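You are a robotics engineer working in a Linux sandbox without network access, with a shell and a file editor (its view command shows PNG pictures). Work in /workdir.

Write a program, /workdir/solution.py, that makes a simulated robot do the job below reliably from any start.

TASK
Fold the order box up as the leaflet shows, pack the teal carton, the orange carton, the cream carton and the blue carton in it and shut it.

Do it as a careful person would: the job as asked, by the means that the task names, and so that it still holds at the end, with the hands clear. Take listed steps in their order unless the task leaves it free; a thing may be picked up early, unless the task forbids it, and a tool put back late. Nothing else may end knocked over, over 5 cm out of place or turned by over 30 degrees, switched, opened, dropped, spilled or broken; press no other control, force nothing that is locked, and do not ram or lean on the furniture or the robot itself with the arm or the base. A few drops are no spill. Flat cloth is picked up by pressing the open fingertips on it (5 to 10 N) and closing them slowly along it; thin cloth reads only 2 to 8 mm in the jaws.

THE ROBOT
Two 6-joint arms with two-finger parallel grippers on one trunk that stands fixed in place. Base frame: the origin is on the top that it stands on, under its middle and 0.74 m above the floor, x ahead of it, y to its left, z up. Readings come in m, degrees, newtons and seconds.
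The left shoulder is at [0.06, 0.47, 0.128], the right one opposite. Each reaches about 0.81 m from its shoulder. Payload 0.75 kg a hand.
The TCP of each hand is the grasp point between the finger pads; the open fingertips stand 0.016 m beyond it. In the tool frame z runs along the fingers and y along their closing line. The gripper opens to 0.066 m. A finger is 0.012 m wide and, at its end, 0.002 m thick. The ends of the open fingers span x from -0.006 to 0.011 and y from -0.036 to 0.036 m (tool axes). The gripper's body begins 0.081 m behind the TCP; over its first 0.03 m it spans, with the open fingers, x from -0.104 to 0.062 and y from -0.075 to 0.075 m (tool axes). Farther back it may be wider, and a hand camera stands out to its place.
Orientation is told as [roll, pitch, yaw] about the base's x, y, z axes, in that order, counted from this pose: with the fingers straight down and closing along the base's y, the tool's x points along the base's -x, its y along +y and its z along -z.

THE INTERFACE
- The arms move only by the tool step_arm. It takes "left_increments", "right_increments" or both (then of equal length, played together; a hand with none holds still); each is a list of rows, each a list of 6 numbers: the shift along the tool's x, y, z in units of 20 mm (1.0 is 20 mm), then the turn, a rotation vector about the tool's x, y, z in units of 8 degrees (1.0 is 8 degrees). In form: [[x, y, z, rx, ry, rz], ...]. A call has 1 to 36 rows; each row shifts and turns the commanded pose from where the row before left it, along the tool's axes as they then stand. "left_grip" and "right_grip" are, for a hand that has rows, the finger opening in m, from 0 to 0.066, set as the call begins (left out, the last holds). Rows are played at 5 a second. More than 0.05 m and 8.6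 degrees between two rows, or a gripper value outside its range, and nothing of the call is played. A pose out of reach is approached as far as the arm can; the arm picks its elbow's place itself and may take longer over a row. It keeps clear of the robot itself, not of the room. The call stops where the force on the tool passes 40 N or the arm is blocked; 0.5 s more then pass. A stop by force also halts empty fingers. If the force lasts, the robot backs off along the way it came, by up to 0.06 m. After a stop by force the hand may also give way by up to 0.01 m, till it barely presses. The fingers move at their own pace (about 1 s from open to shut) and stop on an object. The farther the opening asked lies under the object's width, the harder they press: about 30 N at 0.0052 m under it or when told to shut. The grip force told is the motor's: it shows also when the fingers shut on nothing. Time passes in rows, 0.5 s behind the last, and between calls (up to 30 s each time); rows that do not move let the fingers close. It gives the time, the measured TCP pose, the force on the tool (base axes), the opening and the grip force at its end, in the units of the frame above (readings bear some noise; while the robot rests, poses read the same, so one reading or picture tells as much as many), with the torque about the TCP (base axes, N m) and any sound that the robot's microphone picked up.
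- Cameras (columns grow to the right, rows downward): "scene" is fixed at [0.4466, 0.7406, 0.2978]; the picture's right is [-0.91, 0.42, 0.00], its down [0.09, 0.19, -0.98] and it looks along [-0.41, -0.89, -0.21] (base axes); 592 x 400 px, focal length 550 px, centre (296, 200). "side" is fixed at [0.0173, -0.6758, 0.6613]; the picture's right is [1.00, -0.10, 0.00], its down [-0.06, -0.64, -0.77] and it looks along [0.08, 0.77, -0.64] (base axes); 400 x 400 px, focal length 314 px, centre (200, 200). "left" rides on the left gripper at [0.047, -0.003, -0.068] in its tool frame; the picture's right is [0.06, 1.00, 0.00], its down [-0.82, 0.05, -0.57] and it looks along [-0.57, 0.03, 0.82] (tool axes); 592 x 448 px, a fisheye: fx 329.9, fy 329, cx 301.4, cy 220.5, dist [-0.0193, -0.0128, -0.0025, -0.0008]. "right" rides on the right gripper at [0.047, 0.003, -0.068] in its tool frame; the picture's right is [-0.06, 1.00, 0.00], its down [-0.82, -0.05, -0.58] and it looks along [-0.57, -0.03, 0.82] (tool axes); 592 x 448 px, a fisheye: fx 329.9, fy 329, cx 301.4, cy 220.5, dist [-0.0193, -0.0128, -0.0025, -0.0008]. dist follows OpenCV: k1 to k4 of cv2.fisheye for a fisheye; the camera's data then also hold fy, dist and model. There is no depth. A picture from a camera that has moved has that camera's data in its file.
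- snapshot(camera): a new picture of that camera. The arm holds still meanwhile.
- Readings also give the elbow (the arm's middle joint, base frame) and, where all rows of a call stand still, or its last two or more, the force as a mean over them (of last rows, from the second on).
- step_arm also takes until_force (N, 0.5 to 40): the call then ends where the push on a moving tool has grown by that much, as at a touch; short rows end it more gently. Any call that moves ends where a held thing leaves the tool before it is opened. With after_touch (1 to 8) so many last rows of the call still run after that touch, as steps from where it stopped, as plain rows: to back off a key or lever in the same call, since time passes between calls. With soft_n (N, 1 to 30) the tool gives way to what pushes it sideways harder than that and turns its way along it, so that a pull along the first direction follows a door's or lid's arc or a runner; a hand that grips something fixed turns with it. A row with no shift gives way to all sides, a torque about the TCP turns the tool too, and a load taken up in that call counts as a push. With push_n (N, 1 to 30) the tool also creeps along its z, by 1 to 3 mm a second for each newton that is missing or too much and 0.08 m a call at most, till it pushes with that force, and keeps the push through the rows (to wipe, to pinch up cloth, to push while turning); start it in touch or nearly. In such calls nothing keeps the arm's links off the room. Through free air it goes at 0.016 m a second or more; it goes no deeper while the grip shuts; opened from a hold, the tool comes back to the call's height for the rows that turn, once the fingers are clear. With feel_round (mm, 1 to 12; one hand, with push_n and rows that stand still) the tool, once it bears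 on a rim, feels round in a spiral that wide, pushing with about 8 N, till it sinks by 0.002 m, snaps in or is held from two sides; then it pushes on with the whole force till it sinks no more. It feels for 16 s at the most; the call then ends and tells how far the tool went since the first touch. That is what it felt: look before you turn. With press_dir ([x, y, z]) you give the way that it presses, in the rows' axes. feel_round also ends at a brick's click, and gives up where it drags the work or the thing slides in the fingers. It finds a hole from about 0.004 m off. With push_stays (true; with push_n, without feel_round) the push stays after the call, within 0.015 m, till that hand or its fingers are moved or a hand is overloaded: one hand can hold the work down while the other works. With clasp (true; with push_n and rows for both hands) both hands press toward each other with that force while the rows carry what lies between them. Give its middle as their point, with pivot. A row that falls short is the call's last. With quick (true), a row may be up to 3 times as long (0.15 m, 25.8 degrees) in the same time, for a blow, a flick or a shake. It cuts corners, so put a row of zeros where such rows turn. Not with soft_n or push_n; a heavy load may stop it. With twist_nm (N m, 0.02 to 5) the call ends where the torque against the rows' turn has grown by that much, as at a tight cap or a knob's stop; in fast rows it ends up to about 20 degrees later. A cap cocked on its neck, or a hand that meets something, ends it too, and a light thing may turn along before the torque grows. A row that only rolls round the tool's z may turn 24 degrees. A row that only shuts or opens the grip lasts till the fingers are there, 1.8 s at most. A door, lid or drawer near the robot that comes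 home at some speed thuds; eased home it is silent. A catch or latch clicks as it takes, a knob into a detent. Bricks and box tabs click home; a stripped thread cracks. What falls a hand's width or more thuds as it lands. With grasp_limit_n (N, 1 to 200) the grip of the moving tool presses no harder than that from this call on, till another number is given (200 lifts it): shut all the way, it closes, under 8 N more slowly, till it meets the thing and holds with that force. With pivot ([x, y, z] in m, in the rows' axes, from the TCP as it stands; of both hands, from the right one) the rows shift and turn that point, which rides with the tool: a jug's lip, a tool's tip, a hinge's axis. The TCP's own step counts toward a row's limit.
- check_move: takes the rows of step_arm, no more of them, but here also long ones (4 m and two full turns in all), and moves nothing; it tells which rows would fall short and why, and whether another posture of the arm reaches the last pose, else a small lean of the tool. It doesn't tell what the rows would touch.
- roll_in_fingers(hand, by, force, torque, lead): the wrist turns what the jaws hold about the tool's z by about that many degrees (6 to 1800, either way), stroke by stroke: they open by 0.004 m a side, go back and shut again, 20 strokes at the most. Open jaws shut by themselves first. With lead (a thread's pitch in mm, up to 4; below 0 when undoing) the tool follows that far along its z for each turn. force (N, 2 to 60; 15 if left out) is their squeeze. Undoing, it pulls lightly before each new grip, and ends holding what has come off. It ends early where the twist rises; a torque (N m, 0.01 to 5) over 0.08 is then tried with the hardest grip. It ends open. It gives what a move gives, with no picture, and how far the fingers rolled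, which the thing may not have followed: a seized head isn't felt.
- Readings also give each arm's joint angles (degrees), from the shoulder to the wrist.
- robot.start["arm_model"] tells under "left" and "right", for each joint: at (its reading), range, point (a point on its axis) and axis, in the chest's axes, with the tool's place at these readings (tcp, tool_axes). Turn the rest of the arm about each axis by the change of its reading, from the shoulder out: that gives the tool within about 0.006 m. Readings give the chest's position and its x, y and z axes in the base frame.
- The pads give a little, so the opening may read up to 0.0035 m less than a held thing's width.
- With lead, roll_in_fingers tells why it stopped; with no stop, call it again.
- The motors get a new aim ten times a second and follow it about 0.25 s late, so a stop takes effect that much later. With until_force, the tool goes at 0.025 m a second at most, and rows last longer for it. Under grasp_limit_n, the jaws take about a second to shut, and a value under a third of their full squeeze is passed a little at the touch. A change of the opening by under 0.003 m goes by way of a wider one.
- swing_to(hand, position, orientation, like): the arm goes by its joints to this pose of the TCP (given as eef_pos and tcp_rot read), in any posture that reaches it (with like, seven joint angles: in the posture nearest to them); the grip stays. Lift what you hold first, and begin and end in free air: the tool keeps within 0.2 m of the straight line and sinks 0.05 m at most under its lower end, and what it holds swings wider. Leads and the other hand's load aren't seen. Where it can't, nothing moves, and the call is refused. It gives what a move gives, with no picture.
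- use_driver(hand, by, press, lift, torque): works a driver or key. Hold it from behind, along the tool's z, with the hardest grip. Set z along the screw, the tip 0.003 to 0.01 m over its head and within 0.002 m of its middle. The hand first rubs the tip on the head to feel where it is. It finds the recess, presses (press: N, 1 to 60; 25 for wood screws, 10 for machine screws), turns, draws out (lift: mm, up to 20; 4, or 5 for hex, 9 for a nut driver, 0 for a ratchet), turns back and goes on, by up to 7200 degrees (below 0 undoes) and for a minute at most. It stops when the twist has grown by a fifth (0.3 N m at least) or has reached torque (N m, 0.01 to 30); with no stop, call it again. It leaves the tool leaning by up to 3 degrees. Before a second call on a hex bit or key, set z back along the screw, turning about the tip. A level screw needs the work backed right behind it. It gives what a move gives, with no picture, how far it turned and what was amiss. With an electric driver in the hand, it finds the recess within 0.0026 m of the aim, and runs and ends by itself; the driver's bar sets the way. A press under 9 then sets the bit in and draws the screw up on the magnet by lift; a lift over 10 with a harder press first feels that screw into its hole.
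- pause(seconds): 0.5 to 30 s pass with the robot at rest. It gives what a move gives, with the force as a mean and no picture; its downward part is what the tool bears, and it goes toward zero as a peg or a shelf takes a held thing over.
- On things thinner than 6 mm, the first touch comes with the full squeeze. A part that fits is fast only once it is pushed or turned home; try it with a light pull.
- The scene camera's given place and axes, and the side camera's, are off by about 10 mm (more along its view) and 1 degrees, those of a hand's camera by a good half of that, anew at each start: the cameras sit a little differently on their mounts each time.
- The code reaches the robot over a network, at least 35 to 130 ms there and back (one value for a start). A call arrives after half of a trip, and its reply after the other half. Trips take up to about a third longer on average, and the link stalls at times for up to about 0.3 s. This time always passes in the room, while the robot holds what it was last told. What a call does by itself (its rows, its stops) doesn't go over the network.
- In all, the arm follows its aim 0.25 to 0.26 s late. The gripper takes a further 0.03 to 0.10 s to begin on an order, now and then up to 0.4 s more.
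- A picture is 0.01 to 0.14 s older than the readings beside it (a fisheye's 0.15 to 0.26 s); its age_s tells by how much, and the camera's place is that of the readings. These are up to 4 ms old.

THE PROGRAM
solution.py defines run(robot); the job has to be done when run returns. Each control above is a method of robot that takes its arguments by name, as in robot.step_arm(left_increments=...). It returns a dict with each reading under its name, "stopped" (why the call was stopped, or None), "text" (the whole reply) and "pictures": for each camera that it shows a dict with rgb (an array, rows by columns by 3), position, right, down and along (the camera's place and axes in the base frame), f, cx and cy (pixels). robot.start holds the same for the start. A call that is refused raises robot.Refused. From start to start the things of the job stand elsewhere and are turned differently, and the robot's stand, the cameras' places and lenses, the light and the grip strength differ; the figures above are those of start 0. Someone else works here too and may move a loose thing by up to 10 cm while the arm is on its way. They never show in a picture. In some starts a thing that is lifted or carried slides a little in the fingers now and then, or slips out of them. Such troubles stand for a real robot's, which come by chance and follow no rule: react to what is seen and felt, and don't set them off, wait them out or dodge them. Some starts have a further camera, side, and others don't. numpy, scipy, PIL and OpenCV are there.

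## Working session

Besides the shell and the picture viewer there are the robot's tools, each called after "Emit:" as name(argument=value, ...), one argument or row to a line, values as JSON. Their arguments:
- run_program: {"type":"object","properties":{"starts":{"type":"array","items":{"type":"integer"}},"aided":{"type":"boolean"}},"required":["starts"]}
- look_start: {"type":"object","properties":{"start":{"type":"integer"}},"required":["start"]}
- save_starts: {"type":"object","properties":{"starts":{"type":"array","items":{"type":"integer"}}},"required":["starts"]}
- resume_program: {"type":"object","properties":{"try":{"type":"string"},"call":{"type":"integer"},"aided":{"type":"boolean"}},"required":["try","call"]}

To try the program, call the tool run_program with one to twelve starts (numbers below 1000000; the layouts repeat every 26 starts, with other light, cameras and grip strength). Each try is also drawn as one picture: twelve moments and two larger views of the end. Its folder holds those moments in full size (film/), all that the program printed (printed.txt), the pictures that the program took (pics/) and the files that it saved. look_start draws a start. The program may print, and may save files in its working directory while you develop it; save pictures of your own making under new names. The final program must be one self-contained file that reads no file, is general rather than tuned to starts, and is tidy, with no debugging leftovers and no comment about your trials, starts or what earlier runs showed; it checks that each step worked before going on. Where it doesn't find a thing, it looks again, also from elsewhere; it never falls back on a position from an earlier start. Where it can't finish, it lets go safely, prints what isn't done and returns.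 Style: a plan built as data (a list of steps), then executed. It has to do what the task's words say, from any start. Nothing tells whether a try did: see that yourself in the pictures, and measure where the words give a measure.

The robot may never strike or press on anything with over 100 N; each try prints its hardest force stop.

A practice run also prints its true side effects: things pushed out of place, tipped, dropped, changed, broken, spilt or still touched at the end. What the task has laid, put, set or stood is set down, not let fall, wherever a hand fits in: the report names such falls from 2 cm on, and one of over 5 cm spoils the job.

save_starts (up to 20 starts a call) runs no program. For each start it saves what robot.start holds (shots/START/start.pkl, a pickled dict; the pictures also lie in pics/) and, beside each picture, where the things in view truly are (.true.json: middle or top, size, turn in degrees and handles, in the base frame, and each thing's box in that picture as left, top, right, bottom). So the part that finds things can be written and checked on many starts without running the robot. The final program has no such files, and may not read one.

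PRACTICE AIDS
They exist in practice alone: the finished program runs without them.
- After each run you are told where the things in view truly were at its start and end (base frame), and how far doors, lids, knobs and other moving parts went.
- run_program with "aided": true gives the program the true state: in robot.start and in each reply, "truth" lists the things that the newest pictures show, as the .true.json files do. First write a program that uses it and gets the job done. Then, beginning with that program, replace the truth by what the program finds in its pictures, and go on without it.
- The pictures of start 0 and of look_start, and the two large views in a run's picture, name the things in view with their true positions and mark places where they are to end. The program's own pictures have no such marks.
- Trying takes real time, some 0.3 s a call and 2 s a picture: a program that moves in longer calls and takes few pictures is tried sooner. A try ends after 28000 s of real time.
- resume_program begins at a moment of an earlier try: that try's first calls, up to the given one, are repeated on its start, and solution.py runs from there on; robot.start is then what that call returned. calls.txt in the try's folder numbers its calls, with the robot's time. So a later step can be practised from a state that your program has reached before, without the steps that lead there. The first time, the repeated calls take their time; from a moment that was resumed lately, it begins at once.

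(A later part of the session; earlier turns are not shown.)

```bash
cd /workdir; cat dev/p7_hands.py dev/p8_eyes.py dev/p9_plan.py dev/devlib.py; cat dev/roll.sh dev/shut.sh
```

```text
# ---------------------------------------------------------------- the hands

DETOURS = sorted((np.array([x * far, y * far, z]) for x, y in itertools.product((0, 1, -1), repeat=2)
                  for far, z in ((0.04, 0.05), (0.08, 0.08), (0.13, 0.1), (0.05, 0.15))), key=np.linalg.norm)


class Hands:
    """Travel, holding and the other moves that all steps share."""

    def __init__(self, robot):
        self.rig = Rig(robot)
        self.arms = list(self.rig.arms.values())
        self.box, self.angles, self.cartons, self.room, self.holder = None, dict.fromkeys(PANELS, 0.0), {}, None, None

    def move(self, paths, **options):
        """Leads the arms through poses of the box frame."""
        self.rig.move({arm: [self.box @ pose for pose in path] for arm, path in paths.items()}, **options)

    def other(self, arm):
        return self.arms[arm is self.arms[0]]

    def choose(self, task):
        return task.choose(self.arms, self.box, self.room)

    @staticmethod
    def points_of(arm):
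        return arm_points(arm, arm.q, arm.tip, arm.width)

    def find_way(self, arm, tip, q):
        """Stops of a free way to a pose of the base frame: direct, or by a place above or beside one of its ends or both."""
        blocks, others = panel_blocks(self.box, self.angles).values(), cKDTree(self.points_of(self.other(arm)))

        def room_at(joints):
            points = np.vstack([arm_points(arm, q, arm.true_tool(q, arm.way) @ Pose(TIP), arm.width) for q in joints])
            return min(others.query(points, distance_upper_bound=ROOMY)[0].min() - 0.004, points[:, 2].min(),
                       self.room.gaps(points).min(), *(gaps_to_block(points, *block).min() for block in blocks))

        def is_free(a, b):
            count = 3 + int(np.abs(b - a).max() / 0.13 + np.abs(b - a)[:3].max() / 0.05)
            return room_at(np.linspace(a, b, count)[1:-1]) > wanted

        def places_near(end, seed):
            for detour in DETOURS:
                with contextlib.suppress(Trouble):
                    joints = arm.joints_for(end.shifted(detour), seed, arm.way)
                    if room_at([joints]) > 0.008 and is_free(seed, joints):
                        yield end.shifted(detour), joints

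        wanted = np.clip(0.7 * room_at([arm.q, q]), 0.001, 0.008)
        if is_free(arm.q, q):
            return [(tip, q)]
        outward, inward = [], []
        for first, last in itertools.zip_longest(places_near(arm.tip, arm.q), places_near(tip, q)):
            ways = [[stop] for stop in (last, first) if stop]
            outward += [first] if first else []
            ways += [[stop, last] for stop in outward[-4:] if last] + [[first, stop] for stop in inward[-3:] if first]
            inward += [last] if last else []
            for stops in ways:
                joints = [arm.q] + [stop[1] for stop in stops] + [q]
                if all(is_free(a, b) for a, b in zip(joints[len(stops) - 1:], joints[len(stops):3])):
                    return stops + [(tip, q)]
        return None

    def travel(self, arm, tip, q, needs=None):
        """Swings an arm to a pose of the base frame. The other arm makes way for this, and for the points needed afterward."""
        other = self.other(arm)
        stops = self.find_way(arm, tip, q)
        crowded = needs is not None and gap_between(needs, self.points_of(other)) < 0.014
        if (crowded or not stops) and needs is not None and other is not self.holder:
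            self.park(other)
            stops = self.find_way(arm, tip, q)
        if not stops:
            raise Trouble(f"the {arm.name} arm finds no free way")
        for stop in stops:
            self.rig.swing(arm, *stop)

    def park(self, arm):
        tip = parking_place(arm)
        if arm.goal.gap(tip)[0] > 0.01:
            self.travel(arm, tip, arm.joints_along(tip)[0])

    def lift(self, arm, by=HOVER, **options):
        here = arm.goal.pressing(0)
        self.rig.move({arm: [here, here.shifted(UP * by)]}, pace=0.03, **options)

    def land(self, arm, path, **options):
        """Comes down gently on the last pose of a path; returns how much higher than that it has come to rest."""
        end = path[-1]
        self.move({arm: path[:-1] + [end.shifted(UP * z) for z in (0.016, 0.008, 0.004, 0.001)] + [end.shifted(UP * -0.002).pressing(1)]},
                  pace=0.015, **options)
        return arm.tip.p[2] - (self.box @ end).p[2]

    def let_go(self):
        """Takes the holding hand off the box."""
        arm, self.holder = self.holder, None
        if arm.width > 0.0008:
            self.rig.move({arm: [arm.goal.pressing(0)] * 2}, grip={arm: 0.03})
        self.lift(arm)

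    def withdraw(self, arm):
        """Takes a hand back along its fingers from whatever it touches."""
        here = arm.tip
        if arm.width < 0.015 and len(arm.load):
            arm.load = arm.load[:0]
        if arm.width > 0.0008 and not len(arm.load):
            with contextlib.suppress(Trouble):
                self.rig.move({arm: [here] * 3}, grip={arm: min(2 * arm.width + 0.012, OPEN)}, grasp_limit_n=200)
        for away in (0.02 * UP - 0.05 * here.R[:, 2], 0.06 * UP, 0.02 * UP) if here.p[2] < 0.12 else ():
            with contextlib.suppress(Trouble):
                self.rig.move({arm: [here, here.shifted(away)]})
                break
        self.rig.sync(arm)


# ---------------------------------------------------------------- the eyes

# Lookouts of the hands: x, y toward the arm's own side, z, heading from straight across, lean and spin.
OVERVIEWS = [(0.2, 0.25, 0.22, 0, 0, 0), (0.27, 0.24, 0.25, -30, 0, 0), (0.19, 0.27, 0.25, 35, 0, 0)]
SIGHTINGS = [(0.22, 0.15, 0.1, 0, 0, 0), (0.24, 0.16, 0.06, 0, 30, 0), (0.23, 0.15, 0.1, 0, 30, 55), (0.19, 0.15, 0.1, 0, 0, -50),
             (0.21, 0.15, 0.1, 0, 30, -70), (0.22, 0.16, 0.12, 0, -10, 40)]


class Eyes(Hands):
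    """Finding things and keeping track of them."""

    def views(self, arms):
        """Pictures of hand cameras, taken once the arms have come to rest."""
        self.rig.pause(0.5)
        for arm in arms:
            if arm is not self.holder:
                arm.learn_trailing()
        return [View(self.rig.picture(arm.name), arm) for arm in arms]

    @staticmethod
    def lookout(arm, x, y, z, heading, lean=0, spin=0):
        side = np.sign(arm.shoulder[1])
        return Pose([x, y * side, z], hand_rot((heading - 90) * side, lean, spin * side))

    def survey(self):
        """Finds the flat blank and what stands round it, and learns the arms' errors."""
        for arm in self.arms:
            self.rig.sync(arm)
        for overview in OVERVIEWS:
            self.rig.move({arm: [self.lookout(arm, *overview)] for arm in self.arms}, grip=dict.fromkeys(self.arms, OPEN), pace=0.03)
            views = self.views(self.arms)
            self.box = find_blank(views)
            if self.box and self.learn_errors(views):
                self.find_room(views)
                return
        raise Trouble("the flat order box is not to be seen")

    def learn_errors(self, views):
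        """Looks at the blank from many sides; tells whether these sightings agree."""
        sightings, tips = [], {arm: [] for arm in self.arms}

        def add(views):
            for view in views:
                fit, tip = fit_flat(view, self.box), fingertips_in_camera(view)
                sightings.extend([(view, *fit)] if fit else [])
                tips[view.arm].extend([tip] if tip is not None else [])

        add(views)
        self.box, _ = calibrate(self.arms, sightings, tips, self.box)
        middle = np.clip((self.box @ [0, (0.21 - self.box.p[0]) / self.box.R[0, 1], 0])[1], -0.07, 0.07)
        for sighting in SIGHTINGS:
            try:
                self.rig.move({arm: [self.lookout(arm, *sighting).shifted([0, middle, 0])] for arm in self.arms}, pace=0.03)
                add(self.views(self.arms))
            except Trouble as trouble:
                print('   skipped', trouble)
                for arm in self.arms:
                    self.rig.sync(arm)
        self.box, misses = calibrate(self.arms, sightings, tips, self.box)
        print('   misses', misses, np.array([s[0].share for s in sightings]))
        agreeing = [view.arm for (view, *_), miss in zip(sightings, misses) if miss < 5]
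        return all(agreeing.count(arm) >= 5 and tips[arm] for arm in self.arms)

    def find_room(self, views):
        """Finds the tray, the table's edge beyond the blank's front and the leaflet beyond its lid."""
        way, flat = np.sign(self.box.R[0, 1]), list(panel_blocks(self.box, {}).values())
        tray = (self.find_tray(views), -TRAY * [0.5, 0.5, 0], TRAY * [0.5, 0.5, 2])
        self.rig.move({arm: [self.lookout(arm, 0.2, 0.23, 0.2, 0), self.lookout(arm, 0.18 + 0.1 * way, 0.23, 0.2, 70 * way)]
                       for arm in self.arms}, pace=0.03)
        ahead = self.views(self.arms)
        edge = find_table_edge(views, self.box.p[0], -way, flat + [tray])
        foot = self.find_leaflet(ahead, way, flat)
        leaflet = (Pose([foot, 0, 0], rot_z(90 - 90 * way) @ rot_y(30)), np.array([0, -0.4, 0]), np.array([0.2, 0.4, 0.33]))
        self.room = Room([tray, leaflet], sorted((edge, way)))
        self.packer = "left" if tray[0].p[1] > 0 else "right"
        print('   room', tray[0].p * 1e3, tray[0].yaw, edge, foot)


# ---------------------------------------------------------------- the plan

Step = collections.namedtuple("Step", "words task action settings result least")


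def make_plan(packer):
    """The steps: their names, how the hands can do them, what they do, the angles that they leave and the least that will do."""
    plan = [Step(f"fold the {side} side up", side_task, "fold_side", dict(name=f"{side} side", top=152, seconds=8),
                 {f"{side} side": 90, f"{side} front ear": -32, f"{side} back ear": -32}, {f"{side} side": 84})
            for side in ("left", "right")]
    plan += [Step(f"turn the {ear} in", ear_task, "fold_ear", dict(name=ear, top=160), {ear: 86}, {ear: 72})
             for ear in ("right front ear", "right back ear", "left back ear", "left front ear")]
    plan += [Step("bend the front wall up", bend_task, "bend_front", {}, roll_state(25, 60), {"front": 15, "top + inner": 45}),
             Step("roll the inner wall into its slots", roll_task, "roll_front", {},
                  {**roll_state(90, 180), "left side": 90, "right side": 90}, {"front": 82, "top + inner": 165}),
             Step("crease the back wall", tipping_task, "crease_back", dict(top=33), {"back": 11}, {"back": 5})]
    plan += [Step(f"fold the {name} up", flap_task, "fold_flap", dict(name=name, top=top, seconds=seconds), {name: rest}, {name: least})
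             for name, top, seconds, rest, least in (("flap", 116, 1, 60, 48), ("left wing", 160, 6, 90, 82), ("right wing", 160, 6, 90, 82))]
    plan += [Step("raise the lid", raising_task, "raise_lid", {}, {"back": 48, "lid": 6}, {"back": 30})]
    plan += [Step(f"pack the {name} carton", packing_task, "pack", dict(name=name, hands=[packer]), {}, {}) for name in CARTONS]
    plan += [Step("shut the lid", shut_task, "shut", {}, {"back": 90, "lid": 90, "flap": 88}, {"back": 80, "back + lid": 175})]
    return plan


def make_charts(plan, angles, arms, room):
    """A chart for each step, worked out from the last one back."""
    befores, charts, later = [], [], np.zeros([len(axis) for axis in STATIONS])
    for step in plan:
        befores.append(angles)
        angles = {**angles, **step.result}
    for step, before in zip(plan[::-1], befores[::-1]):
        same = step.task is packing_task and step is not plan[-2]
        charts.insert(0, charts[0] if same else Chart(step.task(before, **step.settings), before, arms, room, later))
        later = charts[0].total
    return charts


def run(robot):
    job, plan = Job(robot), None
    try:
        job.survey()
        plan = make_plan(job.packer)
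        for step, chart in zip(list(plan), make_charts(plan, job.angles, job.arms, job.room)):
            job.do(step, chart)
            plan.remove(step)
    except Trouble as trouble:
        print(f"Stopped: {trouble}. Not done: {', '.join(step.words for step in plan) if plan else 'the whole job'}.")
    job.clear_hands()
import glob,pickle,time,sys,os
for _f in sorted(glob.glob('/workdir/dev/p[0-9]*_*.py')): exec(compile(open(_f).read(),_f,'exec'))
np.set_printoptions(precision=2,suppress=True,linewidth=200)
class Spy:
    """wraps robot: counts calls, keeps truth"""
    def __init__(s,robot,n=0):
        s.robot=robot;s.start=robot.start;s.Refused=robot.Refused;s.n=n;s.truth={};s.take(robot.start);s.last=robot.start
    def take(s,r):
        s.fresh=set()
        for t in r.get('truth') or []: n=t['name'].replace('order box ','');s.truth[n]=t;s.fresh.add(n)
    def __getattr__(s,name):
        def f(**k):
            r=getattr(s.robot,name)(**k);s.n+=1
            if name!='check_move': s.take(r)
            if name not in('snapshot','check_move'): s.last=r
            x=[l for l in r['text'].split('\n') if not l.startswith(('left_','right_','t:','chest','left joints','right joints','stops so far','taken'))]
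            if x and name!='check_move': print('  !!',s.n,x)
            return r
        return f
    def box(s):
        t=s.truth['order box'];return on_table(t['centre'][0],t['centre'][1],t['yaw'])
    def ang(s):
        t=s.truth.get('order box')
        if not t: return ''
        return f"box {t['centre']} {t['yaw']} t{t['tilt']} "+' '.join(''.join(w[0] for w in n.split())+f"={t['now']:.0f}"+('' if n in s.fresh else '?') for n,t in s.truth.items() if abs(t.get('now',0))>.7)
def report(rig,tag,box=None,arms=None):
    o=[]
    for a in arms or rig.arms.values():
        B=(box or Pose([0,0,0])).inv()
        o.append(f"{a.name[0]} at{np.round((B@a.tip.p)*1e3).astype(int)} e{np.round(B.R@(a.tip.p-a.goal.p)*1e3,1)} F{np.round(B.R@a.force).astype(int)} w{a.width*1e3:.1f} g{a.squeeze:.1f}")
    print(rig.robot.n,tag,' | '.join(o),rig.robot.ang())
def dump(rig,extra=None):
    pickle.dump(({n:a.__dict__ for n,a in rig.arms.items()},extra,rig.robot.truth),open(f'state{rig.robot.n}.pkl','wb'));print('STATE',rig.robot.n)
def load(robot,run,n):
    d,extra,truth=pickle.load(open(glob.glob(f'/workdir/runs/{run}*/state{n}.pkl')[0],'rb'))
    rig=Rig.__new__(Rig);rig.robot=Spy(robot,n);rig.robot.truth={**truth,**rig.robot.truth};rig.arms={};rig.clicks=0
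    for k,v in d.items(): a=Arm.__new__(Arm);a.__dict__.update(v);rig.arms[k]=a
    return rig,extra

def room_for(layout,tray=None,leaf=None):
    if layout=='B': t=Pose([.12,-.23,0],rot_z(-90));leaf=Pose([leaf or .46,0,0],rot_y(30));table=(-.07,1)
    else: t=Pose([.135,.195,0],rot_z(90));leaf=Pose([leaf or -.19,0,0],rot_z(180)@rot_y(30));table=(-1,.30)
    if tray: t=on_table(*tray['centre'][:2],tray['yaw'])
    return Room([(t,np.array([-.087,-.102,0]),np.array([.087,.102,.024])),(leaf,np.array([0,-.4,0]),np.array([.2,.4,.33]))],table)
class Dev(Job):
    pics=True;off=None;step=''
    def views(s,arms,**tag):
        R=s.rig.robot;pic=s.rig.picture;K=[]
        def picture(c): p=pic(c);K.append((p,R.n,dict(R.truth),R.fresh));return p
        s.rig.picture=picture
        try: V=Job.views(s,arms)
        finally: del s.rig.picture
        for a,(p,n,T,fresh) in zip(arms,K):
            pickle.dump(dict(pic=p,arm=dict(a.__dict__),other=dict(s.other(a).__dict__),box=s.box,angles=dict(s.angles),cartons=dict(s.cartons),truth=T,fresh=fresh,off=s.off,step=s.step,group=K[0][1],**tag),open(f'v{n}.pkl','wb'))
        LOG.append((R.n,'rest',{a.name:dict(q=a.q.copy(),qc=a.q_command.copy(),way=a.way.copy(),e=a.tip.p-a.goal.p) for a in arms if a is not s.holder}))
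        return V
    def look(s,arms,loose=(),**tag):
        R=s.rig.robot
        if s.pics: s.views(arms,loose=list(loose),**tag)
        s.box=s.off@R.box()
        for n,t in R.truth.items():
            k={'front wall':'front','wall top':'top','inner wall':'inner','back wall':'back','lid flap':'flap'}.get(n,n.replace('lid ',''))
            if k in PANELS and 'now' in t and n in R.fresh: s.angles[k]=t['now']
    def find_tray(s,views):
        T=s.rig.robot.truth;s.off=s.box@s.rig.robot.box().inv();print('   off',s.off.p*1e3,s.off.yaw)
        for n in CARTONS: s.find_carton(n)
        return s.off@on_table(*T['picking tray']['centre'][:2],T['picking tray']['yaw'])
    def find_leaflet(s,views,way,flat): return way*(((s.box@box_points({}))[:,0]*way).max()+.02)
    def do(s,step,chart):
        s.step=step.words
        try: Job.do(s,step,chart)
        finally: s.save()
    def find_carton(s,name,arm=None):
        if arm: s.look([arm],carton=name)
        t=s.rig.robot.truth[name+' carton'];s.cartons[name]=s.off@Pose(np.subtract(t['centre'],[0,0,CARTONS[name][2]/2]),rot_z(t['yaw']))
        if arm: print('   carton',name,t['centre'],t['yaw'],t['tilt'],'in box',s.box.inv()@s.cartons[name].p*1e3,round(wrap(s.cartons[name].yaw-s.box.yaw)))
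        return s.cartons[name]
    def choose(s,task):
        def d(x): p=x.poses[1];return f'{x.arm.name[0]} c{x.cost*1e3:.0f} {np.round(p.p*1e3).astype(int)} z{np.round(p.R[:,2],1)} x{np.round(p.R[:,0],1)} q5 {np.degrees(np.abs(x.q[:,4]).min()):.0f}'
        r=Job.choose(s,task)
        print(f'   use room {r[0].room*1e3:.0f}',' || '.join(d(x) for x in r if x))
        return r
    def go(s,plan,charts):
        for step,chart in zip(plan,charts): s.do(step,chart)
    def save(s): dump(s.rig,{k:v for k,v in s.__dict__.items() if k not in('rig','arms','room','holder')}|dict(roomspec=(s.room.blocks,s.room.table)))
    def say(s,tag): print('##',s.rig.robot.n,f"t={s.rig.robot.last['t']:.0f} cpu={time.process_time():.0f}",tag,s.rig.robot.ang(),flush=True)
def resume(robot,run,n,cls=None):
    rig,extra=load(robot,run,n);j=(cls or Dev).__new__(cls or Dev);j.rig=rig;j.arms=list(rig.arms.values())
    for a in j.arms: a.shoulder=a.chain(np.zeros(6))[2][1];a.load=np.zeros((0,3))
    j.holder=None;j.cartons={}
    if isinstance(extra,dict):
        j.__dict__.update(extra)
        if 'roomspec' in extra: j.room=Room(*extra['roomspec'])
    else: j.box=extra;j.off=extra@rig.robot.box().inv();j.angles=dict.fromkeys(PANELS,0.)
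    return j
def cached_charts(j,key,plan):
    import hashlib
    h=hashlib.md5(''.join(open(f).read() for f in sorted(glob.glob('/workdir/dev/p[56]_*.py'))).encode()+repr([(s.task.__name__,s.settings.get('top'),s.settings.get('place'),s.result) for s in plan]).encode()).hexdigest()[:8]
    f=f'/workdir/tmp/charts_{key}_{h}.pkl'
    if os.path.exists(f): return pickle.load(open(f,'rb'))
    c=make_charts(plan,dict.fromkeys(PANELS,0.),j.arms,j.room)
    try: pickle.dump(c,open(f,'wb'))
    except OSError: pass
    return c

LOG=[]
_take=Rig.take
def _logged(rig,reply):
    r=_take(rig,reply)
    if isinstance(rig.robot,Spy):
        LOG.append((rig.robot.n,{n:dict(q=a.q.copy(),qc=a.q_command.copy(),way=a.way.copy(),F=a.force,M=reply[n+'_moment'],w=a.width,g=a.squeeze,push=a.goal.push,e=a.tip.p-a.goal.p) for n,a in rig.arms.items()}))
        if len(LOG)%10==0: pickle.dump(LOG,open('log.pkl','wb'))
    return r
Rig.take=_logged

def dev_run(robot,cls=None,stop=None):
    j=(cls or Dev)(Spy(robot))
    try:
        j.survey();j.say('survey');j.save()
        for a in j.arms: print('  ',np.degrees(a.errors[:6]),a.errors[6:9]*1e3,np.degrees(a.errors[9:12]),a.errors[24:]*1e3)
        if stop==0: return
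        plan=make_plan(j.packer);charts=make_charts(plan,dict(j.angles),j.arms,j.room)
        itinerary(j,plan,charts)
        j.go(plan[:stop],charts)
    except Trouble as e: print('GAVE UP',e)
    finally: pickle.dump(LOG,open('log.pkl','wb'))
    j.clear_hands();j.rig.pause(5);j.look(j.arms);j.say('END')
def itinerary(j,plan,charts):
    box=j.box;o=[]
    for st,c in zip(plan,charts):
        cell=cell_of(box)
        if c.there[cell]>c.total[cell]:
            r=c.route(box);box=r[-1];o.append(f'\n   ->({box.p[0]*100:.0f},{box.p[1]*100:.0f},{box.yaw:.0f})n{len(r)} toll{max(c.toll[cell_of(b)] for b in r):.0f}/{c.toll[cell]:.0f}')
        o.append(''.join(w[0] for w in st.words.replace('the ','').split())+f':{c.task.room_at(j.arms,box,j.room)*1e3:.0f}')
    print(f'total {charts[0].total[cell_of(j.box)]:.0f}',*o)
def go_on(robot,run,n,first,last=None,cls=None):
    j=resume(robot,run,n,cls);plan=make_plan(j.packer);charts=cached_charts(j,run,plan)
    itinerary(j,plan[first:],charts[first:])
    try: j.go(plan[first:last],charts[first:last])
    except Trouble as e: print('GAVE UP',e)
    finally: pickle.dump(LOG,open('log.pkl','wb'))
    return j
#!/bin/bash
grep -E '^[0-9]+ (fork|bent|lifted|under|up|roll|home|wiggle|landed|press|limit|open) |## .*(roll|bend)|heard' /workdir/runs/$1/printed.txt | python3 -c "
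import sys,re
for l in sys.stdin:
    g=lambda k:(re.search(r' '+k+r'=(-?\d+)',l) or [0,'0'])[1]
    tag=' '.join(l.split()[:2]) if l[0]!='#' else l[:8]
    if 'heard' in l: print(l.strip());continue
    m=[x for x in re.findall(r'([lr]) at\[([^]]*)\] e\[([^]]*)\] F\[([^]]*)\] w(\S+) g(\S+)',l) if float(x[4])>.7]
    s=''
    if m: x=m[0];e=x[2].split();F=x[3].split();s=f'e{float(e[1]):.0f},{float(e[2]):.0f} F{F[1]},{F[2]} w{float(x[4]):.0f} g{float(x[5]):.0f}'
    r=re.search(r'roll \(\S+ (\d+)',l)
    print(tag+(r[1] if r else ''),s,'|',g('fw'),g('wt'),g('iw'),'| s',g('ls'),g('rs'),'e',g('lfe'),g('rfe'))
"
#!/bin/bash
sed -n '/## .*pack the blue/,$p' /workdir/runs/$1/printed.txt | python3 -c "
import sys,re
n=0
for l in sys.stdin:
    if 'use room' in l: print(l.rstrip()[:170]);continue
    if not re.match(r'\d+ (push|ready|tuck|out|stop)|##',l): continue
    g=lambda k:(re.search(r' '+k+r'=(-?\d+\??)',l) or [0,'0'])[1]
    tag=' '.join(l.split()[:2])
    m=re.findall(r'([lr]) at\[([^]]*)\] e\[([^]]*)\] F\[([^]]*)\] w(\S+) g(\S+)',l)
    s=' '.join(f\"{x[0]}({','.join(x[1].split()[1:])}) e{','.join(f'{float(e):.0f}' for e in x[2].split())} F{','.join(x[3].split()[1:])}\" for x in m)
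    b=re.search(r'box \[(\S+), (\S+), (\S+)\] (\S+) (t\d+)',l)
    print(tag,s,'|',b[1],b[2],b[4],b[5],'bw',g('bw'),'l',g('l'),'lf',g('lf'),'w',g('llw'),g('rlw'),'be',g('lbe'),g('rbe'))
    n+= l.startswith('##') and 'shut' in l
    if n>=${2:-1}: break
"
```

```bash
cd /workdir; for s in 3 0 1 6; do echo == $s; dev/shut.sh 056_start$s 1; done
```

```text
== 3
## 555  | 0.341 -0.08 19.0 t0 bw 44 l 9 lf 60 w 95 90 be 88 89
   use room 20 r c0 [-37 -24  12] z[ 0.  0. -1.] x[-0.  1.  0.] q5 60
   use room 20 r c0 [-218  -93   43] z[ 0.  0. -1.] x[-0.3 -1.   0. ] q5 54
## 571  | 0.341 -0.08 19.0 t0 bw 44 l 9 lf 60 w 95 90? be 88 89
   use room 20 l c2 [  0 229  73] z[-0.3 -0.7 -0.6] x[-0.9  0.3 -0. ] q5 36 || r c0 [  0 -76  35] z[ 0.   0.7 -0.7] x[-1.  0.  0.] q5 57
579 push l(79,146) e1,2,-2 F10,-1 r(-77,34) e0,-1,-2 F0,2 | 0.341 -0.08 19.0 t0 bw 44? l 14 lf 60 w 95 90 be 88? 89?
580 push l(28,82) e1,2,-2 F11,2 r(-77,33) e-1,-1,-2 F0,2 | 0.341 -0.08 19.0 t0 bw 90 l 55 lf 60 w 95? 90 be 88? 90
581 ready l(28,82) e1,2,-2 F8,2 r(-111,67) e0,-1,0 F-1,4 | 0.341 -0.08 19.0 t0 bw 90 l 56 lf 60 w 95? 90 be 88? 90
582 ready l(25,76) e1,2,-2 F11,2 r(-111,65) e0,-1,-0 F-2,3 | 0.341 -0.08 19.0 t0 bw 90 l 62 lf 60 w 95? 90 be 88? 90
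583 tuck l(25,76) e2,2,-2 F9,3 r(-91,65) e-0,1,0 F-5,-1 | 0.341 -0.08 19.0 t0 bw 90 l 62 lf 60 w 95? 90 be 88? 90
584 tuck l(25,76) e1,2,-2 F9,6 r(-76,59) e1,-3,-1 F0,-2 | 0.341 -0.08 19.0 t0 bw 90 l 62 lf 78 w 95? 90 be 88? 90
585 tuck l(25,77) e1,2,-1 F11,6 r(-60,54) e1,-4,-3 F-2,0 | 0.341 -0.08 19.0 t0 bw 90 l 60 lf 96 w 95? 90 be 88? 90
586 tuck l(23,77) e2,3,3 F16,11 r(-60,54) e0,-3,-3 F-3,0 | 0.342 -0.082 18.0 t0 bw 91 l 60 lf 98 w 95? 90 be 88? 90
587 tuck l(20,77) e1,2,7 F16,14 r(-61,53) e-0,-4,-5 F-3,-2 | 0.343 -0.084 18.0 t0 bw 91 l 61 lf 101 w 95? 90 be 88? 90
588 tuck l(18,70) e2,0,5 F11,11 r(-63,53) e-2,0,-5 F0,-8 | 0.343 -0.085 18.0 t0 bw 90 l 68 lf 106 w 95? 90 be 88? 90
589 out l(19,60) e2,2,-4 F-3,-2 r(-96,62) e-1,0,1 F3,-2 | 0.343 -0.084 18.0 t0 bw 86 l 84 lf 92 w 95? 90 be 88? 89
590 push l(19,57) e2,1,-4 F1,5 | 0.343 -0.084 18.0 t0 bw 87 l 86 lf 91 w 95? 90 be 88? 89
591 push l(18,56) e2,1,-2 F-3,7 | 0.343 -0.084 18.0 t0 bw 87 l 87 lf 91 w 95? 90 be 88? 89
592 push l(19,52) e1,1,-3 F-2,6 | 0.343 -0.084 18.0 t0 bw 87 l 91 lf 88 w 95? 89 be 88? 89
## 597  | 0.342 -0.084 18.0 t0 bw 87 l 92 lf 87 w 95? 89? be 89 89
== 0
## 567  | 0.218 -0.08 -159.0 t0 bw 43 l 9 lf 62? w 93 94? be 86 86
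   use room 20 r c0 [  0 230  71] z[ 0.  -0.8 -0.6] x[-0.   0.6 -0.8] q5 44 || l c5 [  0 -78  35] z[-0.5  0.6 -0.6] x[ 0.8  0.4 -0.4] q5 49
575 push l(-76,36) e2,2,1 F-6,3 r(79,148) e-0,2,-0 F3,-2 | 0.218 -0.08 -159.0 t0 bw 43? l 13 lf 62 w 93 94 be 86? 86?
576 push l(-76,36) e2,2,1 F-5,2 r(27,82) e-1,2,-1 F5,3 | 0.218 -0.08 -159.0 t0 bw 90 l 55 lf 62 w 93 94 be 86? 86?
577 ready l(-110,65) e1,-0,-2 F-6,0 r(27,82) e-2,2,-1 F4,2 | 0.218 -0.08 -159.0 t0 bw 90 l 56 lf 62 w 93 94 be 86? 86?
578 ready l(-112,64) e-0,-2,-4 F-9,-1 r(24,77) e-2,1,-0 F5,3 | 0.218 -0.079 -159.0 t0 bw 90 l 62 lf 62 w 93 94 be 86? 86?
579 tuck l(-91,67) e2,1,1 F-12,-1 r(24,77) e-2,1,-0 F5,2 | 0.218 -0.079 -159.0 t0 bw 90 l 62 lf 62 w 93 94 be 86? 86?
580 tuck l(-72,60) e1,2,-1 F9,-2 r(24,76) e-2,1,-1 F3,3 | 0.218 -0.079 -159.0 t0 bw 90 l 62 lf 85 w 93 94 be 86? 86?
581 tuck l(-58,57) e0,1,-2 F9,-4 r(24,76) e-2,1,-1 F6,4 | 0.218 -0.079 -159.0 t0 bw 90 l 62 lf 102 w 93 94 be 86? 86?
582 tuck l(-58,56) e0,0,-3 F7,-5 r(23,76) e-2,3,3 F9,13 | 0.218 -0.079 -159.0 t0 bw 90 l 63 lf 101 w 93 94 be 86? 86?
583 tuck l(-59,56) e-0,-1,-4 F4,-5 r(22,76) e-3,3,7 F13,18 | 0.219 -0.078 -159.0 t0 bw 91 l 63 lf 102 w 93 94 be 86? 86?
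584 tuck l(-63,53) e-2,2,-6 F12,-1 r(20,75) e-5,2,11 F12,21 | 0.22 -0.075 -159.0 t0 bw 91 l 64 lf 100 w 93 94 be 86? 86?
585 out l(-97,63) e0,1,-0 F10,-2 r(17,66) e-5,-0,2 F0,5 | 0.219 -0.072 -159.0 t0 bw 88 l 78 lf 49 w 93? 94? be 89 89
586 push r(18,60) e-1,1,-1 F-1,5 | 0.219 -0.073 -159.0 t0 bw 88 l 85 lf 49 w 93? 94? be 89 89
587 push r(17,59) e-1,-0,1 F-1,10 | 0.219 -0.073 -159.0 t0 bw 90 l 85 lf 47 w 93? 94? be 90 90
588 push r(16,58) e-2,-2,3 F1,13 | 0.219 -0.073 -159.0 t0 bw 90 l 85 lf 42 w 93? 94? be 90 90
589 push r(16,58) e-1,-2,6 F2,16 | 0.219 -0.073 -159.0 t0 bw 91 l 85 lf 37 w 93? 94? be 90 90
590 push r(16,57) e-1,-2,8 F2,20 | 0.219 -0.073 -159.0 t0 bw 91 l 86 lf 31 w 93? 94? be 90 90
591 push r(16,57) e-2,-2,11 F5,22 | 0.219 -0.072 -159.0 t0 bw 91 l 86 lf 26 w 93? 94? be 90 90
592 push r(15,57) e-2,-2,14 F7,25 | 0.219 -0.072 -159.0 t0 bw 91 l 87 lf 23 w 93? 94? be 90 90
## 597  | 0.219 -0.072 -159.0 t0 bw 52 l 52 lf 38 w 93 94 be 90? 90?
== 1
## 491  | 0.22 -0.084 -161.0 t0 bw 43 l 9 lf 61? w 93 94? be 88 88
   use room 20 r c0 [  0 230  71] z[ 0.  -0.8 -0.6] x[-0.   0.6 -0.8] q5 43 || l c5 [  0 -78  35] z[-0.5  0.6 -0.6] x[ 0.8  0.4 -0.4] q5 48
499 push l(-78,36) e1,0,1 F-7,1 r(79,147) e-0,2,-1 F4,-1 | 0.22 -0.084 -161.0 t0 bw 43? l 13 lf 61 w 93 94 be 88? 88?
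500 push l(-77,36) e1,0,1 F-6,2 r(26,82) e-0,1,-1 F5,2 | 0.22 -0.084 -161.0 t0 bw 90 l 56 lf 61 w 93 94 be 88? 88?
501 ready l(-112,64) e1,-2,-2 F-6,2 r(26,81) e-0,0,-2 F2,2 | 0.22 -0.084 -161.0 t0 bw 90 l 57 lf 61 w 93 94 be 88? 88?
502 ready l(-111,67) e1,-1,-1 F-3,-5 r(24,78) e-0,1,-1 F5,4 | 0.22 -0.084 -161.0 t0 bw 90 l 61 lf 61 w 93 94 be 88? 88?
503 tuck l(-93,66) e3,-1,-0 F-14,-1 r(24,77) e0,1,-2 F6,2 | 0.22 -0.083 -161.0 t0 bw 90 l 61 lf 62 w 93 94 be 88? 88?
504 tuck l(-73,60) e2,0,-2 F11,-2 r(24,77) e-0,1,-1 F5,2 | 0.22 -0.083 -161.0 t0 bw 90 l 61 lf 88 w 93 94 be 88? 88?
505 tuck l(-58,56) e1,0,-3 F10,-4 r(24,77) e-0,1,-1 F6,3 | 0.22 -0.083 -161.0 t0 bw 90 l 61 lf 105 w 93 94 be 88? 88?
506 tuck l(-58,56) e1,-0,-3 F9,-6 r(23,76) e-0,2,2 F10,11 | 0.22 -0.083 -161.0 t0 bw 90 l 62 lf 105 w 93 94 be 88? 88?
507 tuck l(-60,55) e1,-2,-5 F5,-6 r(22,76) e-1,3,6 F13,17 | 0.22 -0.082 -161.0 t0 bw 91 l 62 lf 105 w 93 94 be 88? 88?
508 tuck l(-65,52) e-1,-0,-8 F13,-2 r(19,75) e-3,1,9 F11,19 | 0.221 -0.08 -161.0 t0 bw 91 l 64 lf 102 w 93 94 be 88? 88?
509 out l(-99,61) e-1,-0,-2 F11,-4 r(16,69) e-4,-2,4 F1,7 | 0.221 -0.077 -161.0 t0 bw 89 l 74 lf 43 w 93 94? be 90 88?
510 push r(17,66) e-4,-1,4 F-1,13 | 0.221 -0.077 -161.0 t0 bw 87 l 78 lf 38 w 93? 94? be 89 89
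511 push r(17,64) e-3,-0,5 F0,13 | 0.221 -0.077 -161.0 t0 bw 86 l 81 lf 30 w 93? 94? be 89 89
512 push r(17,63) e-4,-1,7 F1,17 | 0.221 -0.077 -160.0 t0 bw 86 l 83 lf 24 w 93? 94? be 89 89
513 push r(17,57) e-3,-0,4 F-2,12 | 0.221 -0.079 -160.0 t0 bw 87 l 89 lf -8 w 93? 94? be 89 89
514 push r(17,54) e-3,-0,4 F1,15 | 0.221 -0.079 -160.0 t0 bw 87 l 92 lf -19 w 93? 94? be 89 89
## 519  | 0.221 -0.081 -160.0 t0 bw 52 l 54 lf -1 w 91 92 be 89? 89?
== 6
## 447  | 0.358 -0.062 21.0 t0 bw 43 l 9 lf 49 w 95 92? be 87 87
   use room 20 l c2 [  0 229  73] z[-0.3 -0.7 -0.6] x[-0.9  0.3 -0. ] q5 37 || r c0 [  0 -76  35] z[ 0.   0.7 -0.7] x[-1.  0.  0.] q5 60
455 push l(78,147) e0,2,-1 F10,-1 r(-76,34) e0,-0,-1 F-1,3 | 0.358 -0.062 21.0 t0 bw 43? l 13 lf 49 w 95 92 be 87? 87?
456 push l(28,80) e0,2,-3 F11,3 r(-76,33) e-0,-0,-2 F-1,3 | 0.358 -0.062 21.0 t0 bw 90 l 57 lf 49 w 95? 92 be 87? 90
457 ready l(27,80) e0,2,-4 F9,2 r(-109,66) e-0,1,0 F0,2 | 0.358 -0.062 21.0 t0 bw 90 l 57 lf 49 w 95? 92 be 87? 90
458 ready l(25,76) e0,2,-4 F11,2 r(-109,66) e-0,1,-0 F-1,3 | 0.358 -0.062 21.0 t0 bw 90 l 62 lf 49 w 95? 92 be 87? 90
459 tuck l(25,75) e0,2,-5 F11,2 r(-93,65) e-0,-0,0 F-5,0 | 0.358 -0.062 21.0 t0 bw 90 l 62 lf 51 w 95? 92 be 87? 90
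460 tuck l(25,76) e0,3,-5 F11,5 r(-77,58) e1,-4,-1 F-1,-4 | 0.358 -0.062 21.0 t0 bw 90 l 62 lf 74 w 95? 92 be 87? 90
461 tuck l(25,77) e1,2,-4 F10,5 r(-60,55) e0,-3,-3 F-3,1 | 0.358 -0.062 21.0 t0 bw 90 l 61 lf 94 w 95? 92 be 87? 90
462 tuck l(24,76) e1,3,0 F17,11 r(-60,54) e0,-3,-4 F-3,-1 | 0.359 -0.064 21.0 t0 bw 91 l 61 lf 97 w 95? 92 be 87? 90
463 tuck l(21,77) e1,2,5 F17,13 r(-60,54) e0,-4,-4 F-3,0 | 0.36 -0.066 21.0 t0 bw 91 l 61 lf 101 w 95? 92 be 87? 90
464 tuck l(20,75) e1,2,8 F17,15 r(-67,52) e0,-4,-6 F-1,-8 | 0.36 -0.067 21.0 t0 bw 91 l 63 lf 93 w 95? 92 be 87? 90
465 out l(17,70) e1,-0,4 F-9,3 r(-97,62) e-0,-0,-0 F3,-2 | 0.361 -0.069 21.0 t0 bw 90 l 70 lf 47 w 95? 92 be 87? 90
466 push l(17,63) e0,-0,1 F-1,10 | 0.361 -0.069 21.0 t0 bw 90 l 76 lf 40 w 95? 92 be 87? 90
467 push l(17,62) e1,-1,2 F-1,10 | 0.361 -0.069 21.0 t0 bw 90 l 78 lf 33 w 95? 92 be 87? 90
468 push l(17,60) e0,-1,3 F-1,11 | 0.361 -0.069 21.0 t0 bw 90 l 80 lf 25 w 95? 92 be 87? 90
469 push l(17,58) e1,-1,5 F0,12 | 0.361 -0.069 21.0 t0 bw 89 l 82 lf 16 w 95? 92 be 87? 90
470 push l(17,53) e1,-1,2 F-2,9 | 0.361 -0.069 21.0 t0 bw 88 l 90 lf -14 w 95? 92? be 90 90
## 475  | 0.361 -0.068 21.0 t0 bw 52 l 53 lf 2 w 95 92 be 90? 90?
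```

```bash
cd /workdir; for s in 3 0 1; do echo == $s; dev/roll.sh 056_start$s | head -64; done
```

```text
== 3
194 fork e0,2 F5,2 w2 g33 | 9 6 34 | s 89 88 e 88 86
196 bent e0,-1 F-6,13 w2 g33 | 0 7 113 | s 89 88 e 88 86
198 lifted e-0,0 F-15,-5 w2 g33 | 61 5 46 | s 89 88 e 88 87
## 204 t  | 28 4 56 | s 89 88 e 88 86
213 under e-1,0 F-5,3 w66 g0 | 28 4 56 | s 89 88 e 88 86
214 up e-0,-3 F-5,2 w66 g1 | 39 4 56 | s 89 88 e 88 86
215 roll56 e2,0 F0,3 w56 g2 | 29 4 65 | s 89 88 e 88 86
216 roll56 e2,0 F-2,2 w46 g3 | 16 4 74 | s 89 88 e 88 86
217 roll40 e5,-0 F-7,-1 w47 g1 | 26 4 65 | s 89 88 e 88 86
218 roll24 e3,2 F-8,0 w47 g1 | 38 4 65 | s 89 88 e 88 86
219 roll13 e-0,2 F-11,-1 w42 g1 | 44 4 65 | s 89 88 e 88 86
220 roll6 e-2,2 F-12,1 w33 g1 | 53 6 65 | s 89 88 e 88 86
221 roll2 e2,3 F-10,1 w26 g19 | 66 1 60 | s 89 88 e 88 87
222 roll0 e6,5 F-5,1 w25 g31 | 69 0 59 | s 89 88 e 88 88
223 home e6,5 F-3,0 w25 g30 | 70 0 58 | s 89 88 e 88 88
224 wiggle e-3,0 F-3,3 w7 g21 | 82 0 28 | s 89 86 e 89 89
230 landed e-7,-2 F-4,3 w8 g22 | 85 -1 26 | s 89 86 e 89 89
231 press e-5,0 F-8,10 w7 g20 | 85 -2 23 | s 89 85 e 89 89
232 limit e-5,0 F-8,9 w7 g19 | 85 -2 23 | s 89 85 e 89 89
233 limit e-5,-0 F-8,10 w7 g20 | 85 -2 23 | s 89 85 e 89 89
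234 press e-5,-0 F-8,10 w7 g19 | 85 -2 23 | s 89 85 e 89 89
235 open e0,-0 F0,-5 w55 g0 | 48 3 42 | s 89 86 e 89 86
## 239 t  | 48 3 42 | s 89 86 e 89 86
260 under e-1,-0 F-3,3 w65 g0 | 48 3 42 | s 88 86 e 89 85
261 up e-1,-2 F-6,5 w66 g1 | 69 0 41 | s 88 85 e 89 87
262 roll56 e-1,-1 F-5,4 w59 g10 | 74 -7 39 | s 88 85 e 89 87
263 roll56 e1,-0 F-3,4 w45 g7 | 85 -8 18 | s 88 85 e 89 89
265 roll40 e6,12 F-4,-3 w48 g8 | 87 -4 38 | s 88 85 e 89 89
267 roll24 e5,14 F-9,2 w48 g4 | 88 0 55 | s 88 85 e 90 89
268 roll13 e8,22 F-10,10 w46 g27 | 88 -7 74 | s 88 85 e 90 89
269 roll6 e11,26 F-8,14 w45 g26 | 87 -4 79 | s 88 85 e 90 89
270 roll2 e12,30 F-8,17 w45 g33 | 82 1 84 | s 88 85 e 90 88
271 roll0 e12,32 F-9,21 w45 g32 | 78 4 87 | s 88 85 e 90 88
272 home e12,32 F-8,21 w45 g32 | 78 4 87 | s 88 85 e 90 88
273 wiggle e8,31 F-2,22 w45 g32 | 74 4 92 | s 88 85 e 90 87
274 wiggle e2,21 F-6,4 w44 g30 | 66 5 108 | s 88 86 e 90 87
275 wiggle e5,22 F-5,17 w44 g31 | 70 2 107 | s 88 86 e 90 87
## 283 t  | 50 1 58 | s 88 86 e 90 86
304 under e-2,-2 F-2,4 w66 g0 | 50 1 58 | s 88 86 e 90 86
305 up e-1,-4 F-7,5 w66 g1 | 71 -2 56 | s 88 86 e 90 87
307 roll56 e-2,-1 F-6,0 w58 g5 | 71 -2 47 | s 88 86 e 90 87
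308 roll56 e2,5 F-5,1 w48 g14 | 83 -8 32 | s 88 86 e 90 89
309 roll40 e7,12 F-4,-5 w48 g6 | 89 -4 37 | s 88 86 e 90 90
311 roll24 e5,14 F-6,7 w48 g9 | 89 0 59 | s 88 86 e 90 89
312 roll13 e8,21 F-9,13 w46 g32 | 90 -9 78 | s 88 86 e 90 90
313 roll6 e12,25 F-8,17 w46 g30 | 89 -6 82 | s 88 86 e 90 89
314 roll2 e10,29 F-9,21 w45 g30 | 82 2 86 | s 88 86 e 90 88
315 roll0 e6,20 F-9,15 w44 g32 | 71 4 110 | s 88 86 e 90 87
316 home e5,21 F-10,16 w44 g32 | 71 4 110 | s 88 86 e 90 87
317 wiggle e5,20 F-4,18 w44 g32 | 70 4 110 | s 88 86 e 90 87
318 wiggle e5,20 F-5,7 w44 g32 | 70 4 110 | s 88 86 e 90 87
319 wiggle e5,20 F-4,18 w44 g32 | 70 4 110 | s 88 86 e 90 87
## 327 t  | 50 1 63 | s 88 86 e 90 86
348 under e-2,-0 F-5,2 w66 g0 | 50 1 63 | s 88 86 e 90 86
349 up e1,-1 F-3,3 w66 g1 | 89 1 63 | s 88 86 e 90 90
350 roll56 e2,-0 F0,3 w57 g0 | 89 1 63 | s 88 86 e 90 90
351 roll56 e3,2 F0,5 w47 g0 | 90 1 63 | s 88 86 e 90 90
352 roll40 e3,4 F-8,2 w47 g0 | 89 1 63 | s 88 86 e 90 90
353 roll24 e3,4 F-7,1 w47 g0 | 89 4 83 | s 88 86 e 91 90
354 roll13 e3,4 F-8,3 w41 g0 | 90 7 104 | s 88 86 e 90 90
356 roll6 e2,5 F0,-3 w30 g3 | 89 7 124 | s 87 86 e 90 89
357 roll2 e5,12 F-8,0 w23 g8 | 90 10 130 | s 87 86 e 90 90
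358 roll0 e6,16 F-6,2 w16 g19 | 90 26 128 | s 88 87 e 90 90
359 home e4,16 F-3,7 w12 g33 | 90 38 126 | s 88 87 e 90 90
== 0
217 fork e6,1 F8,1 w2 g31 | 10 9 28 | s 88 90 e 88 87
219 bent e-3,-5 F-6,3 w2 g30 | 0 14 97 | s 88 90 e 88 87
221 lifted e4,-2 F-3,-12 w2 g30 | 68 3 40 | s 88 89 e 88 88
## 227 t  | 32 3 52 | s 88 89 e 88 87
248 under e-2,-1 F-8,-3 w66 g0 | 31 3 52 | s 88 89 e 88 87
249 up e-3,-1 F-11,3 w66 g1 | 55 3 51 | s 88 89 e 88 87
250 roll56 e-4,-1 F1,2 w58 g5 | 38 4 70 | s 88 89 e 88 87
252 roll56 e-5,1 F0,-1 w48 g5 | 19 6 86 | s 88 89 e 88 87
253 roll40 e-3,5 F-11,1 w48 g5 | 37 6 86 | s 88 89 e 88 87
255 roll24 e-1,7 F-3,1 w47 g1 | 47 4 56 | s 88 89 e 88 87
256 roll13 e-4,5 F-7,-1 w41 g1 | 52 4 56 | s 88 89 e 88 87
257 roll6 e-5,4 F-8,0 w32 g1 | 58 4 56 | s 88 89 e 88 87
258 roll2 e-6,6 F-7,-1 w22 g2 | 62 3 50 | s 88 89 e 88 88
259 roll0 e-4,4 F-2,4 w14 g6 | 71 2 40 | s 88 89 e 88 88
260 home e-2,3 F0,2 w6 g10 | 80 0 26 | s 86 89 e 88 89
265 landed e2,-0 F2,0 w3 g14 | 84 -1 20 | s 85 89 e 89 89
266 press e3,2 F2,8 w3 g14 | 85 -2 19 | s 85 89 e 89 89
267 limit e3,2 F4,11 w4 g9 | 85 -2 19 | s 85 89 e 89 89
268 limit e4,2 F4,10 w4 g7 | 85 -2 20 | s 85 89 e 89 89
269 press e3,2 F3,10 w4 g8 | 84 -1 20 | s 85 89 e 89 89
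270 open e-0,4 F0,-5 w54 g0 | 49 3 35 | s 85 89 e 89 87
## 274 t  | 42 2 46 | s 85 89 e 89 87
295 under e-1,1 F-5,-1 w66 g0 | 42 3 46 | s 85 89 e 89 87
296 up e-2,-1 F-9,3 w66 g1 | 72 0 44 | s 85 89 e 89 88
297 roll56 e-3,-1 F-4,2 w58 g9 | 76 -4 41 | s 85 89 e 89 88
298 roll56 e-0,3 F-1,8 w48 g4 | 86 -6 24 | s 85 89 e 89 89
299 roll40 e1,8 F-9,12 w48 g8 | 86 -4 38 | s 85 89 e 89 89
300 roll24 e-10,11 F-10,19 w48 g5 | 72 2 68 | s 85 89 e 89 88
302 roll13 e-3,2 F-4,-4 w42 g1 | 72 0 47 | s 85 89 e 89 88
303 roll6 e-2,5 F-6,-2 w32 g1 | 74 0 46 | s 85 89 e 89 88
304 roll2 e-4,6 F-5,0 w22 g1 | 74 -1 42 | s 85 89 e 89 88
305 roll0 e-4,6 F-3,4 w13 g1 | 76 -1 37 | s 85 89 e 89 88
306 home e-1,6 F-1,8 w2 g30 | 86 -4 20 | s 85 89 e 89 89
## 314 t  | 54 0 42 | s 85 89 e 89 87
## 325 t  | 38 0 44 | s 85 88 e 89 87
344 under e-1,-2 F-9,-3 w66 g0 | 39 0 44 | s 85 88 e 89 87
345 up e2,-2 F-4,2 w66 g0 | 90 0 44 | s 85 88 e 90 90
346 roll56 e4,0 F5,2 w57 g0 | 90 0 44 | s 85 88 e 90 90
347 roll56 e4,0 F6,3 w47 g0 | 89 0 44 | s 85 88 e 90 90
348 roll40 e5,-0 F-8,-1 w47 g1 | 90 3 60 | s 85 88 e 90 90
349 roll24 e3,-0 F-7,1 w47 g0 | 90 8 86 | s 85 88 e 90 90
350 roll13 e3,1 F-5,2 w41 g0 | 90 11 107 | s 85 88 e 90 90
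351 roll6 e3,1 F-2,2 w35 g1 | 90 10 126 | s 86 88 e 90 90
354 roll2 e3,5 F0,2 w22 g2 | 90 23 129 | s 87 88 e 90 90
355 roll0 e4,7 F3,11 w15 g14 | 90 37 127 | s 88 88 e 90 90
356 home e1,5 F0,5 w9 g22 | 91 53 124 | s 88 89 e 90 90
360 landed e0,4 F1,4 w8 g19 | 90 59 120 | s 88 89 e 90 90
361 press e-0,6 F2,15 w8 g19 | 90 63 116 | s 88 89 e 90 90
362 limit e-0,6 F1,13 w8 g19 | 90 68 112 | s 88 89 e 90 90
363 limit e-0,5 F0,12 w8 g20 | 90 71 109 | s 88 89 e 90 90
364 press e-0,5 F0,10 w9 g20 | 90 77 104 | s 89 89 e 90 90
!! 365 ['heard: click, click']
365 open e-0,3 F1,-7 w55 g0 | 90 85 95 | s 89 89 e 90 90
## 369 t  | 89 85 94 | s 89 89 e 90 90
== 1
207 fork e5,1 F8,2 w2 g33 | 10 18 20 | s 88 89 e 86 88
209 bent e-2,-4 F-6,3 w2 g33 | 0 22 90 | s 88 89 e 86 88
211 lifted e2,-3 F-2,-13 w2 g33 | 65 8 38 | s 88 89 e 87 88
## 217 t  | 30 8 48 | s 88 89 e 87 88
238 under e-1,-1 F-10,-4 w66 g0 | 30 8 48 | s 88 89 e 87 88
239 up e-4,-0 F-9,3 w66 g1 | 61 7 48 | s 88 89 e 87 88
240 roll56 e-5,-0 F2,1 w58 g7 | 42 9 69 | s 88 89 e 87 88
241 roll56 e-8,1 F-3,3 w49 g12 | 22 10 88 | s 88 89 e 87 88
242 roll40 e-7,0 F-15,0 w49 g11 | 41 11 88 | s 88 89 e 87 88
243 roll24 e-4,-0 F-11,0 w48 g6 | 60 13 88 | s 88 89 e 87 88
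244 roll13 e-4,0 F-8,0 w44 g20 | 63 8 103 | s 88 89 e 87 88
245 roll6 e-3,-0 F-8,0 w44 g31 | 64 10 107 | s 88 89 e 87 88
246 roll2 e0,2 F-3,5 w44 g31 | 65 13 108 | s 90 89 e 88 89
247 roll0 e3,5 F3,21 w44 g31 | 65 13 108 | s 90 89 e 88 88
248 home e3,5 F2,21 w44 g31 | 65 13 108 | s 90 89 e 88 88
249 wiggle e2,5 F2,20 w44 g30 | 65 13 108 | s 90 89 e 88 88
250 wiggle e2,5 F6,4 w44 g30 | 65 13 108 | s 90 89 e 88 88
251 wiggle e0,4 F0,15 w44 g31 | 65 13 108 | s 90 89 e 89 89
## 259 t  | 35 9 63 | s 89 89 e 87 88
268 under e-0,-1 F-8,-3 w66 g0 | 35 9 63 | s 89 90 e 87 88
269 up e1,-0 F-6,3 w66 g1 | 80 9 63 | s 89 90 e 89 89
270 roll56 e3,-0 F4,2 w57 g0 | 81 9 63 | s 89 90 e 89 89
271 roll56 e2,0 F5,2 w47 g1 | 80 9 63 | s 89 90 e 89 89
272 roll40 e4,-0 F-9,-2 w47 g1 | 87 10 69 | s 89 90 e 89 89
273 roll24 e2,0 F-7,-1 w47 g0 | 90 12 81 | s 89 90 e 90 90
274 roll13 e2,1 F-5,1 w41 g0 | 90 16 100 | s 89 90 e 90 90
276 roll6 e0,4 F-4,1 w31 g2 | 85 16 119 | s 89 90 e 89 89
277 roll2 e1,5 F-2,3 w23 g1 | 90 18 135 | s 89 90 e 90 90
278 roll0 e4,7 F5,15 w15 g11 | 91 33 131 | s 90 90 e 90 90
279 home e2,6 F2,8 w12 g24 | 91 44 128 | s 90 90 e 90 90
280 wiggle e-0,5 F0,3 w8 g28 | 91 55 123 | s 90 90 e 90 90
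285 landed e-0,5 F2,4 w8 g17 | 91 59 120 | s 90 91 e 90 90
286 press e-0,6 F-1,14 w8 g18 | 90 67 113 | s 90 91 e 90 90
!! 287 ['heard: click, click']
287 limit e-0,4 F0,9 w9 g11 | 90 80 101 | s 90 91 e 90 90
288 limit e-0,4 F-2,8 w9 g8 | 90 83 98 | s 90 91 e 90 90
289 open e-0,4 F2,-6 w55 g0 | 90 85 96 | s 90 91 e 90 90
## 293 t  | 89 84 96 | s 90 91 e 90 90
```

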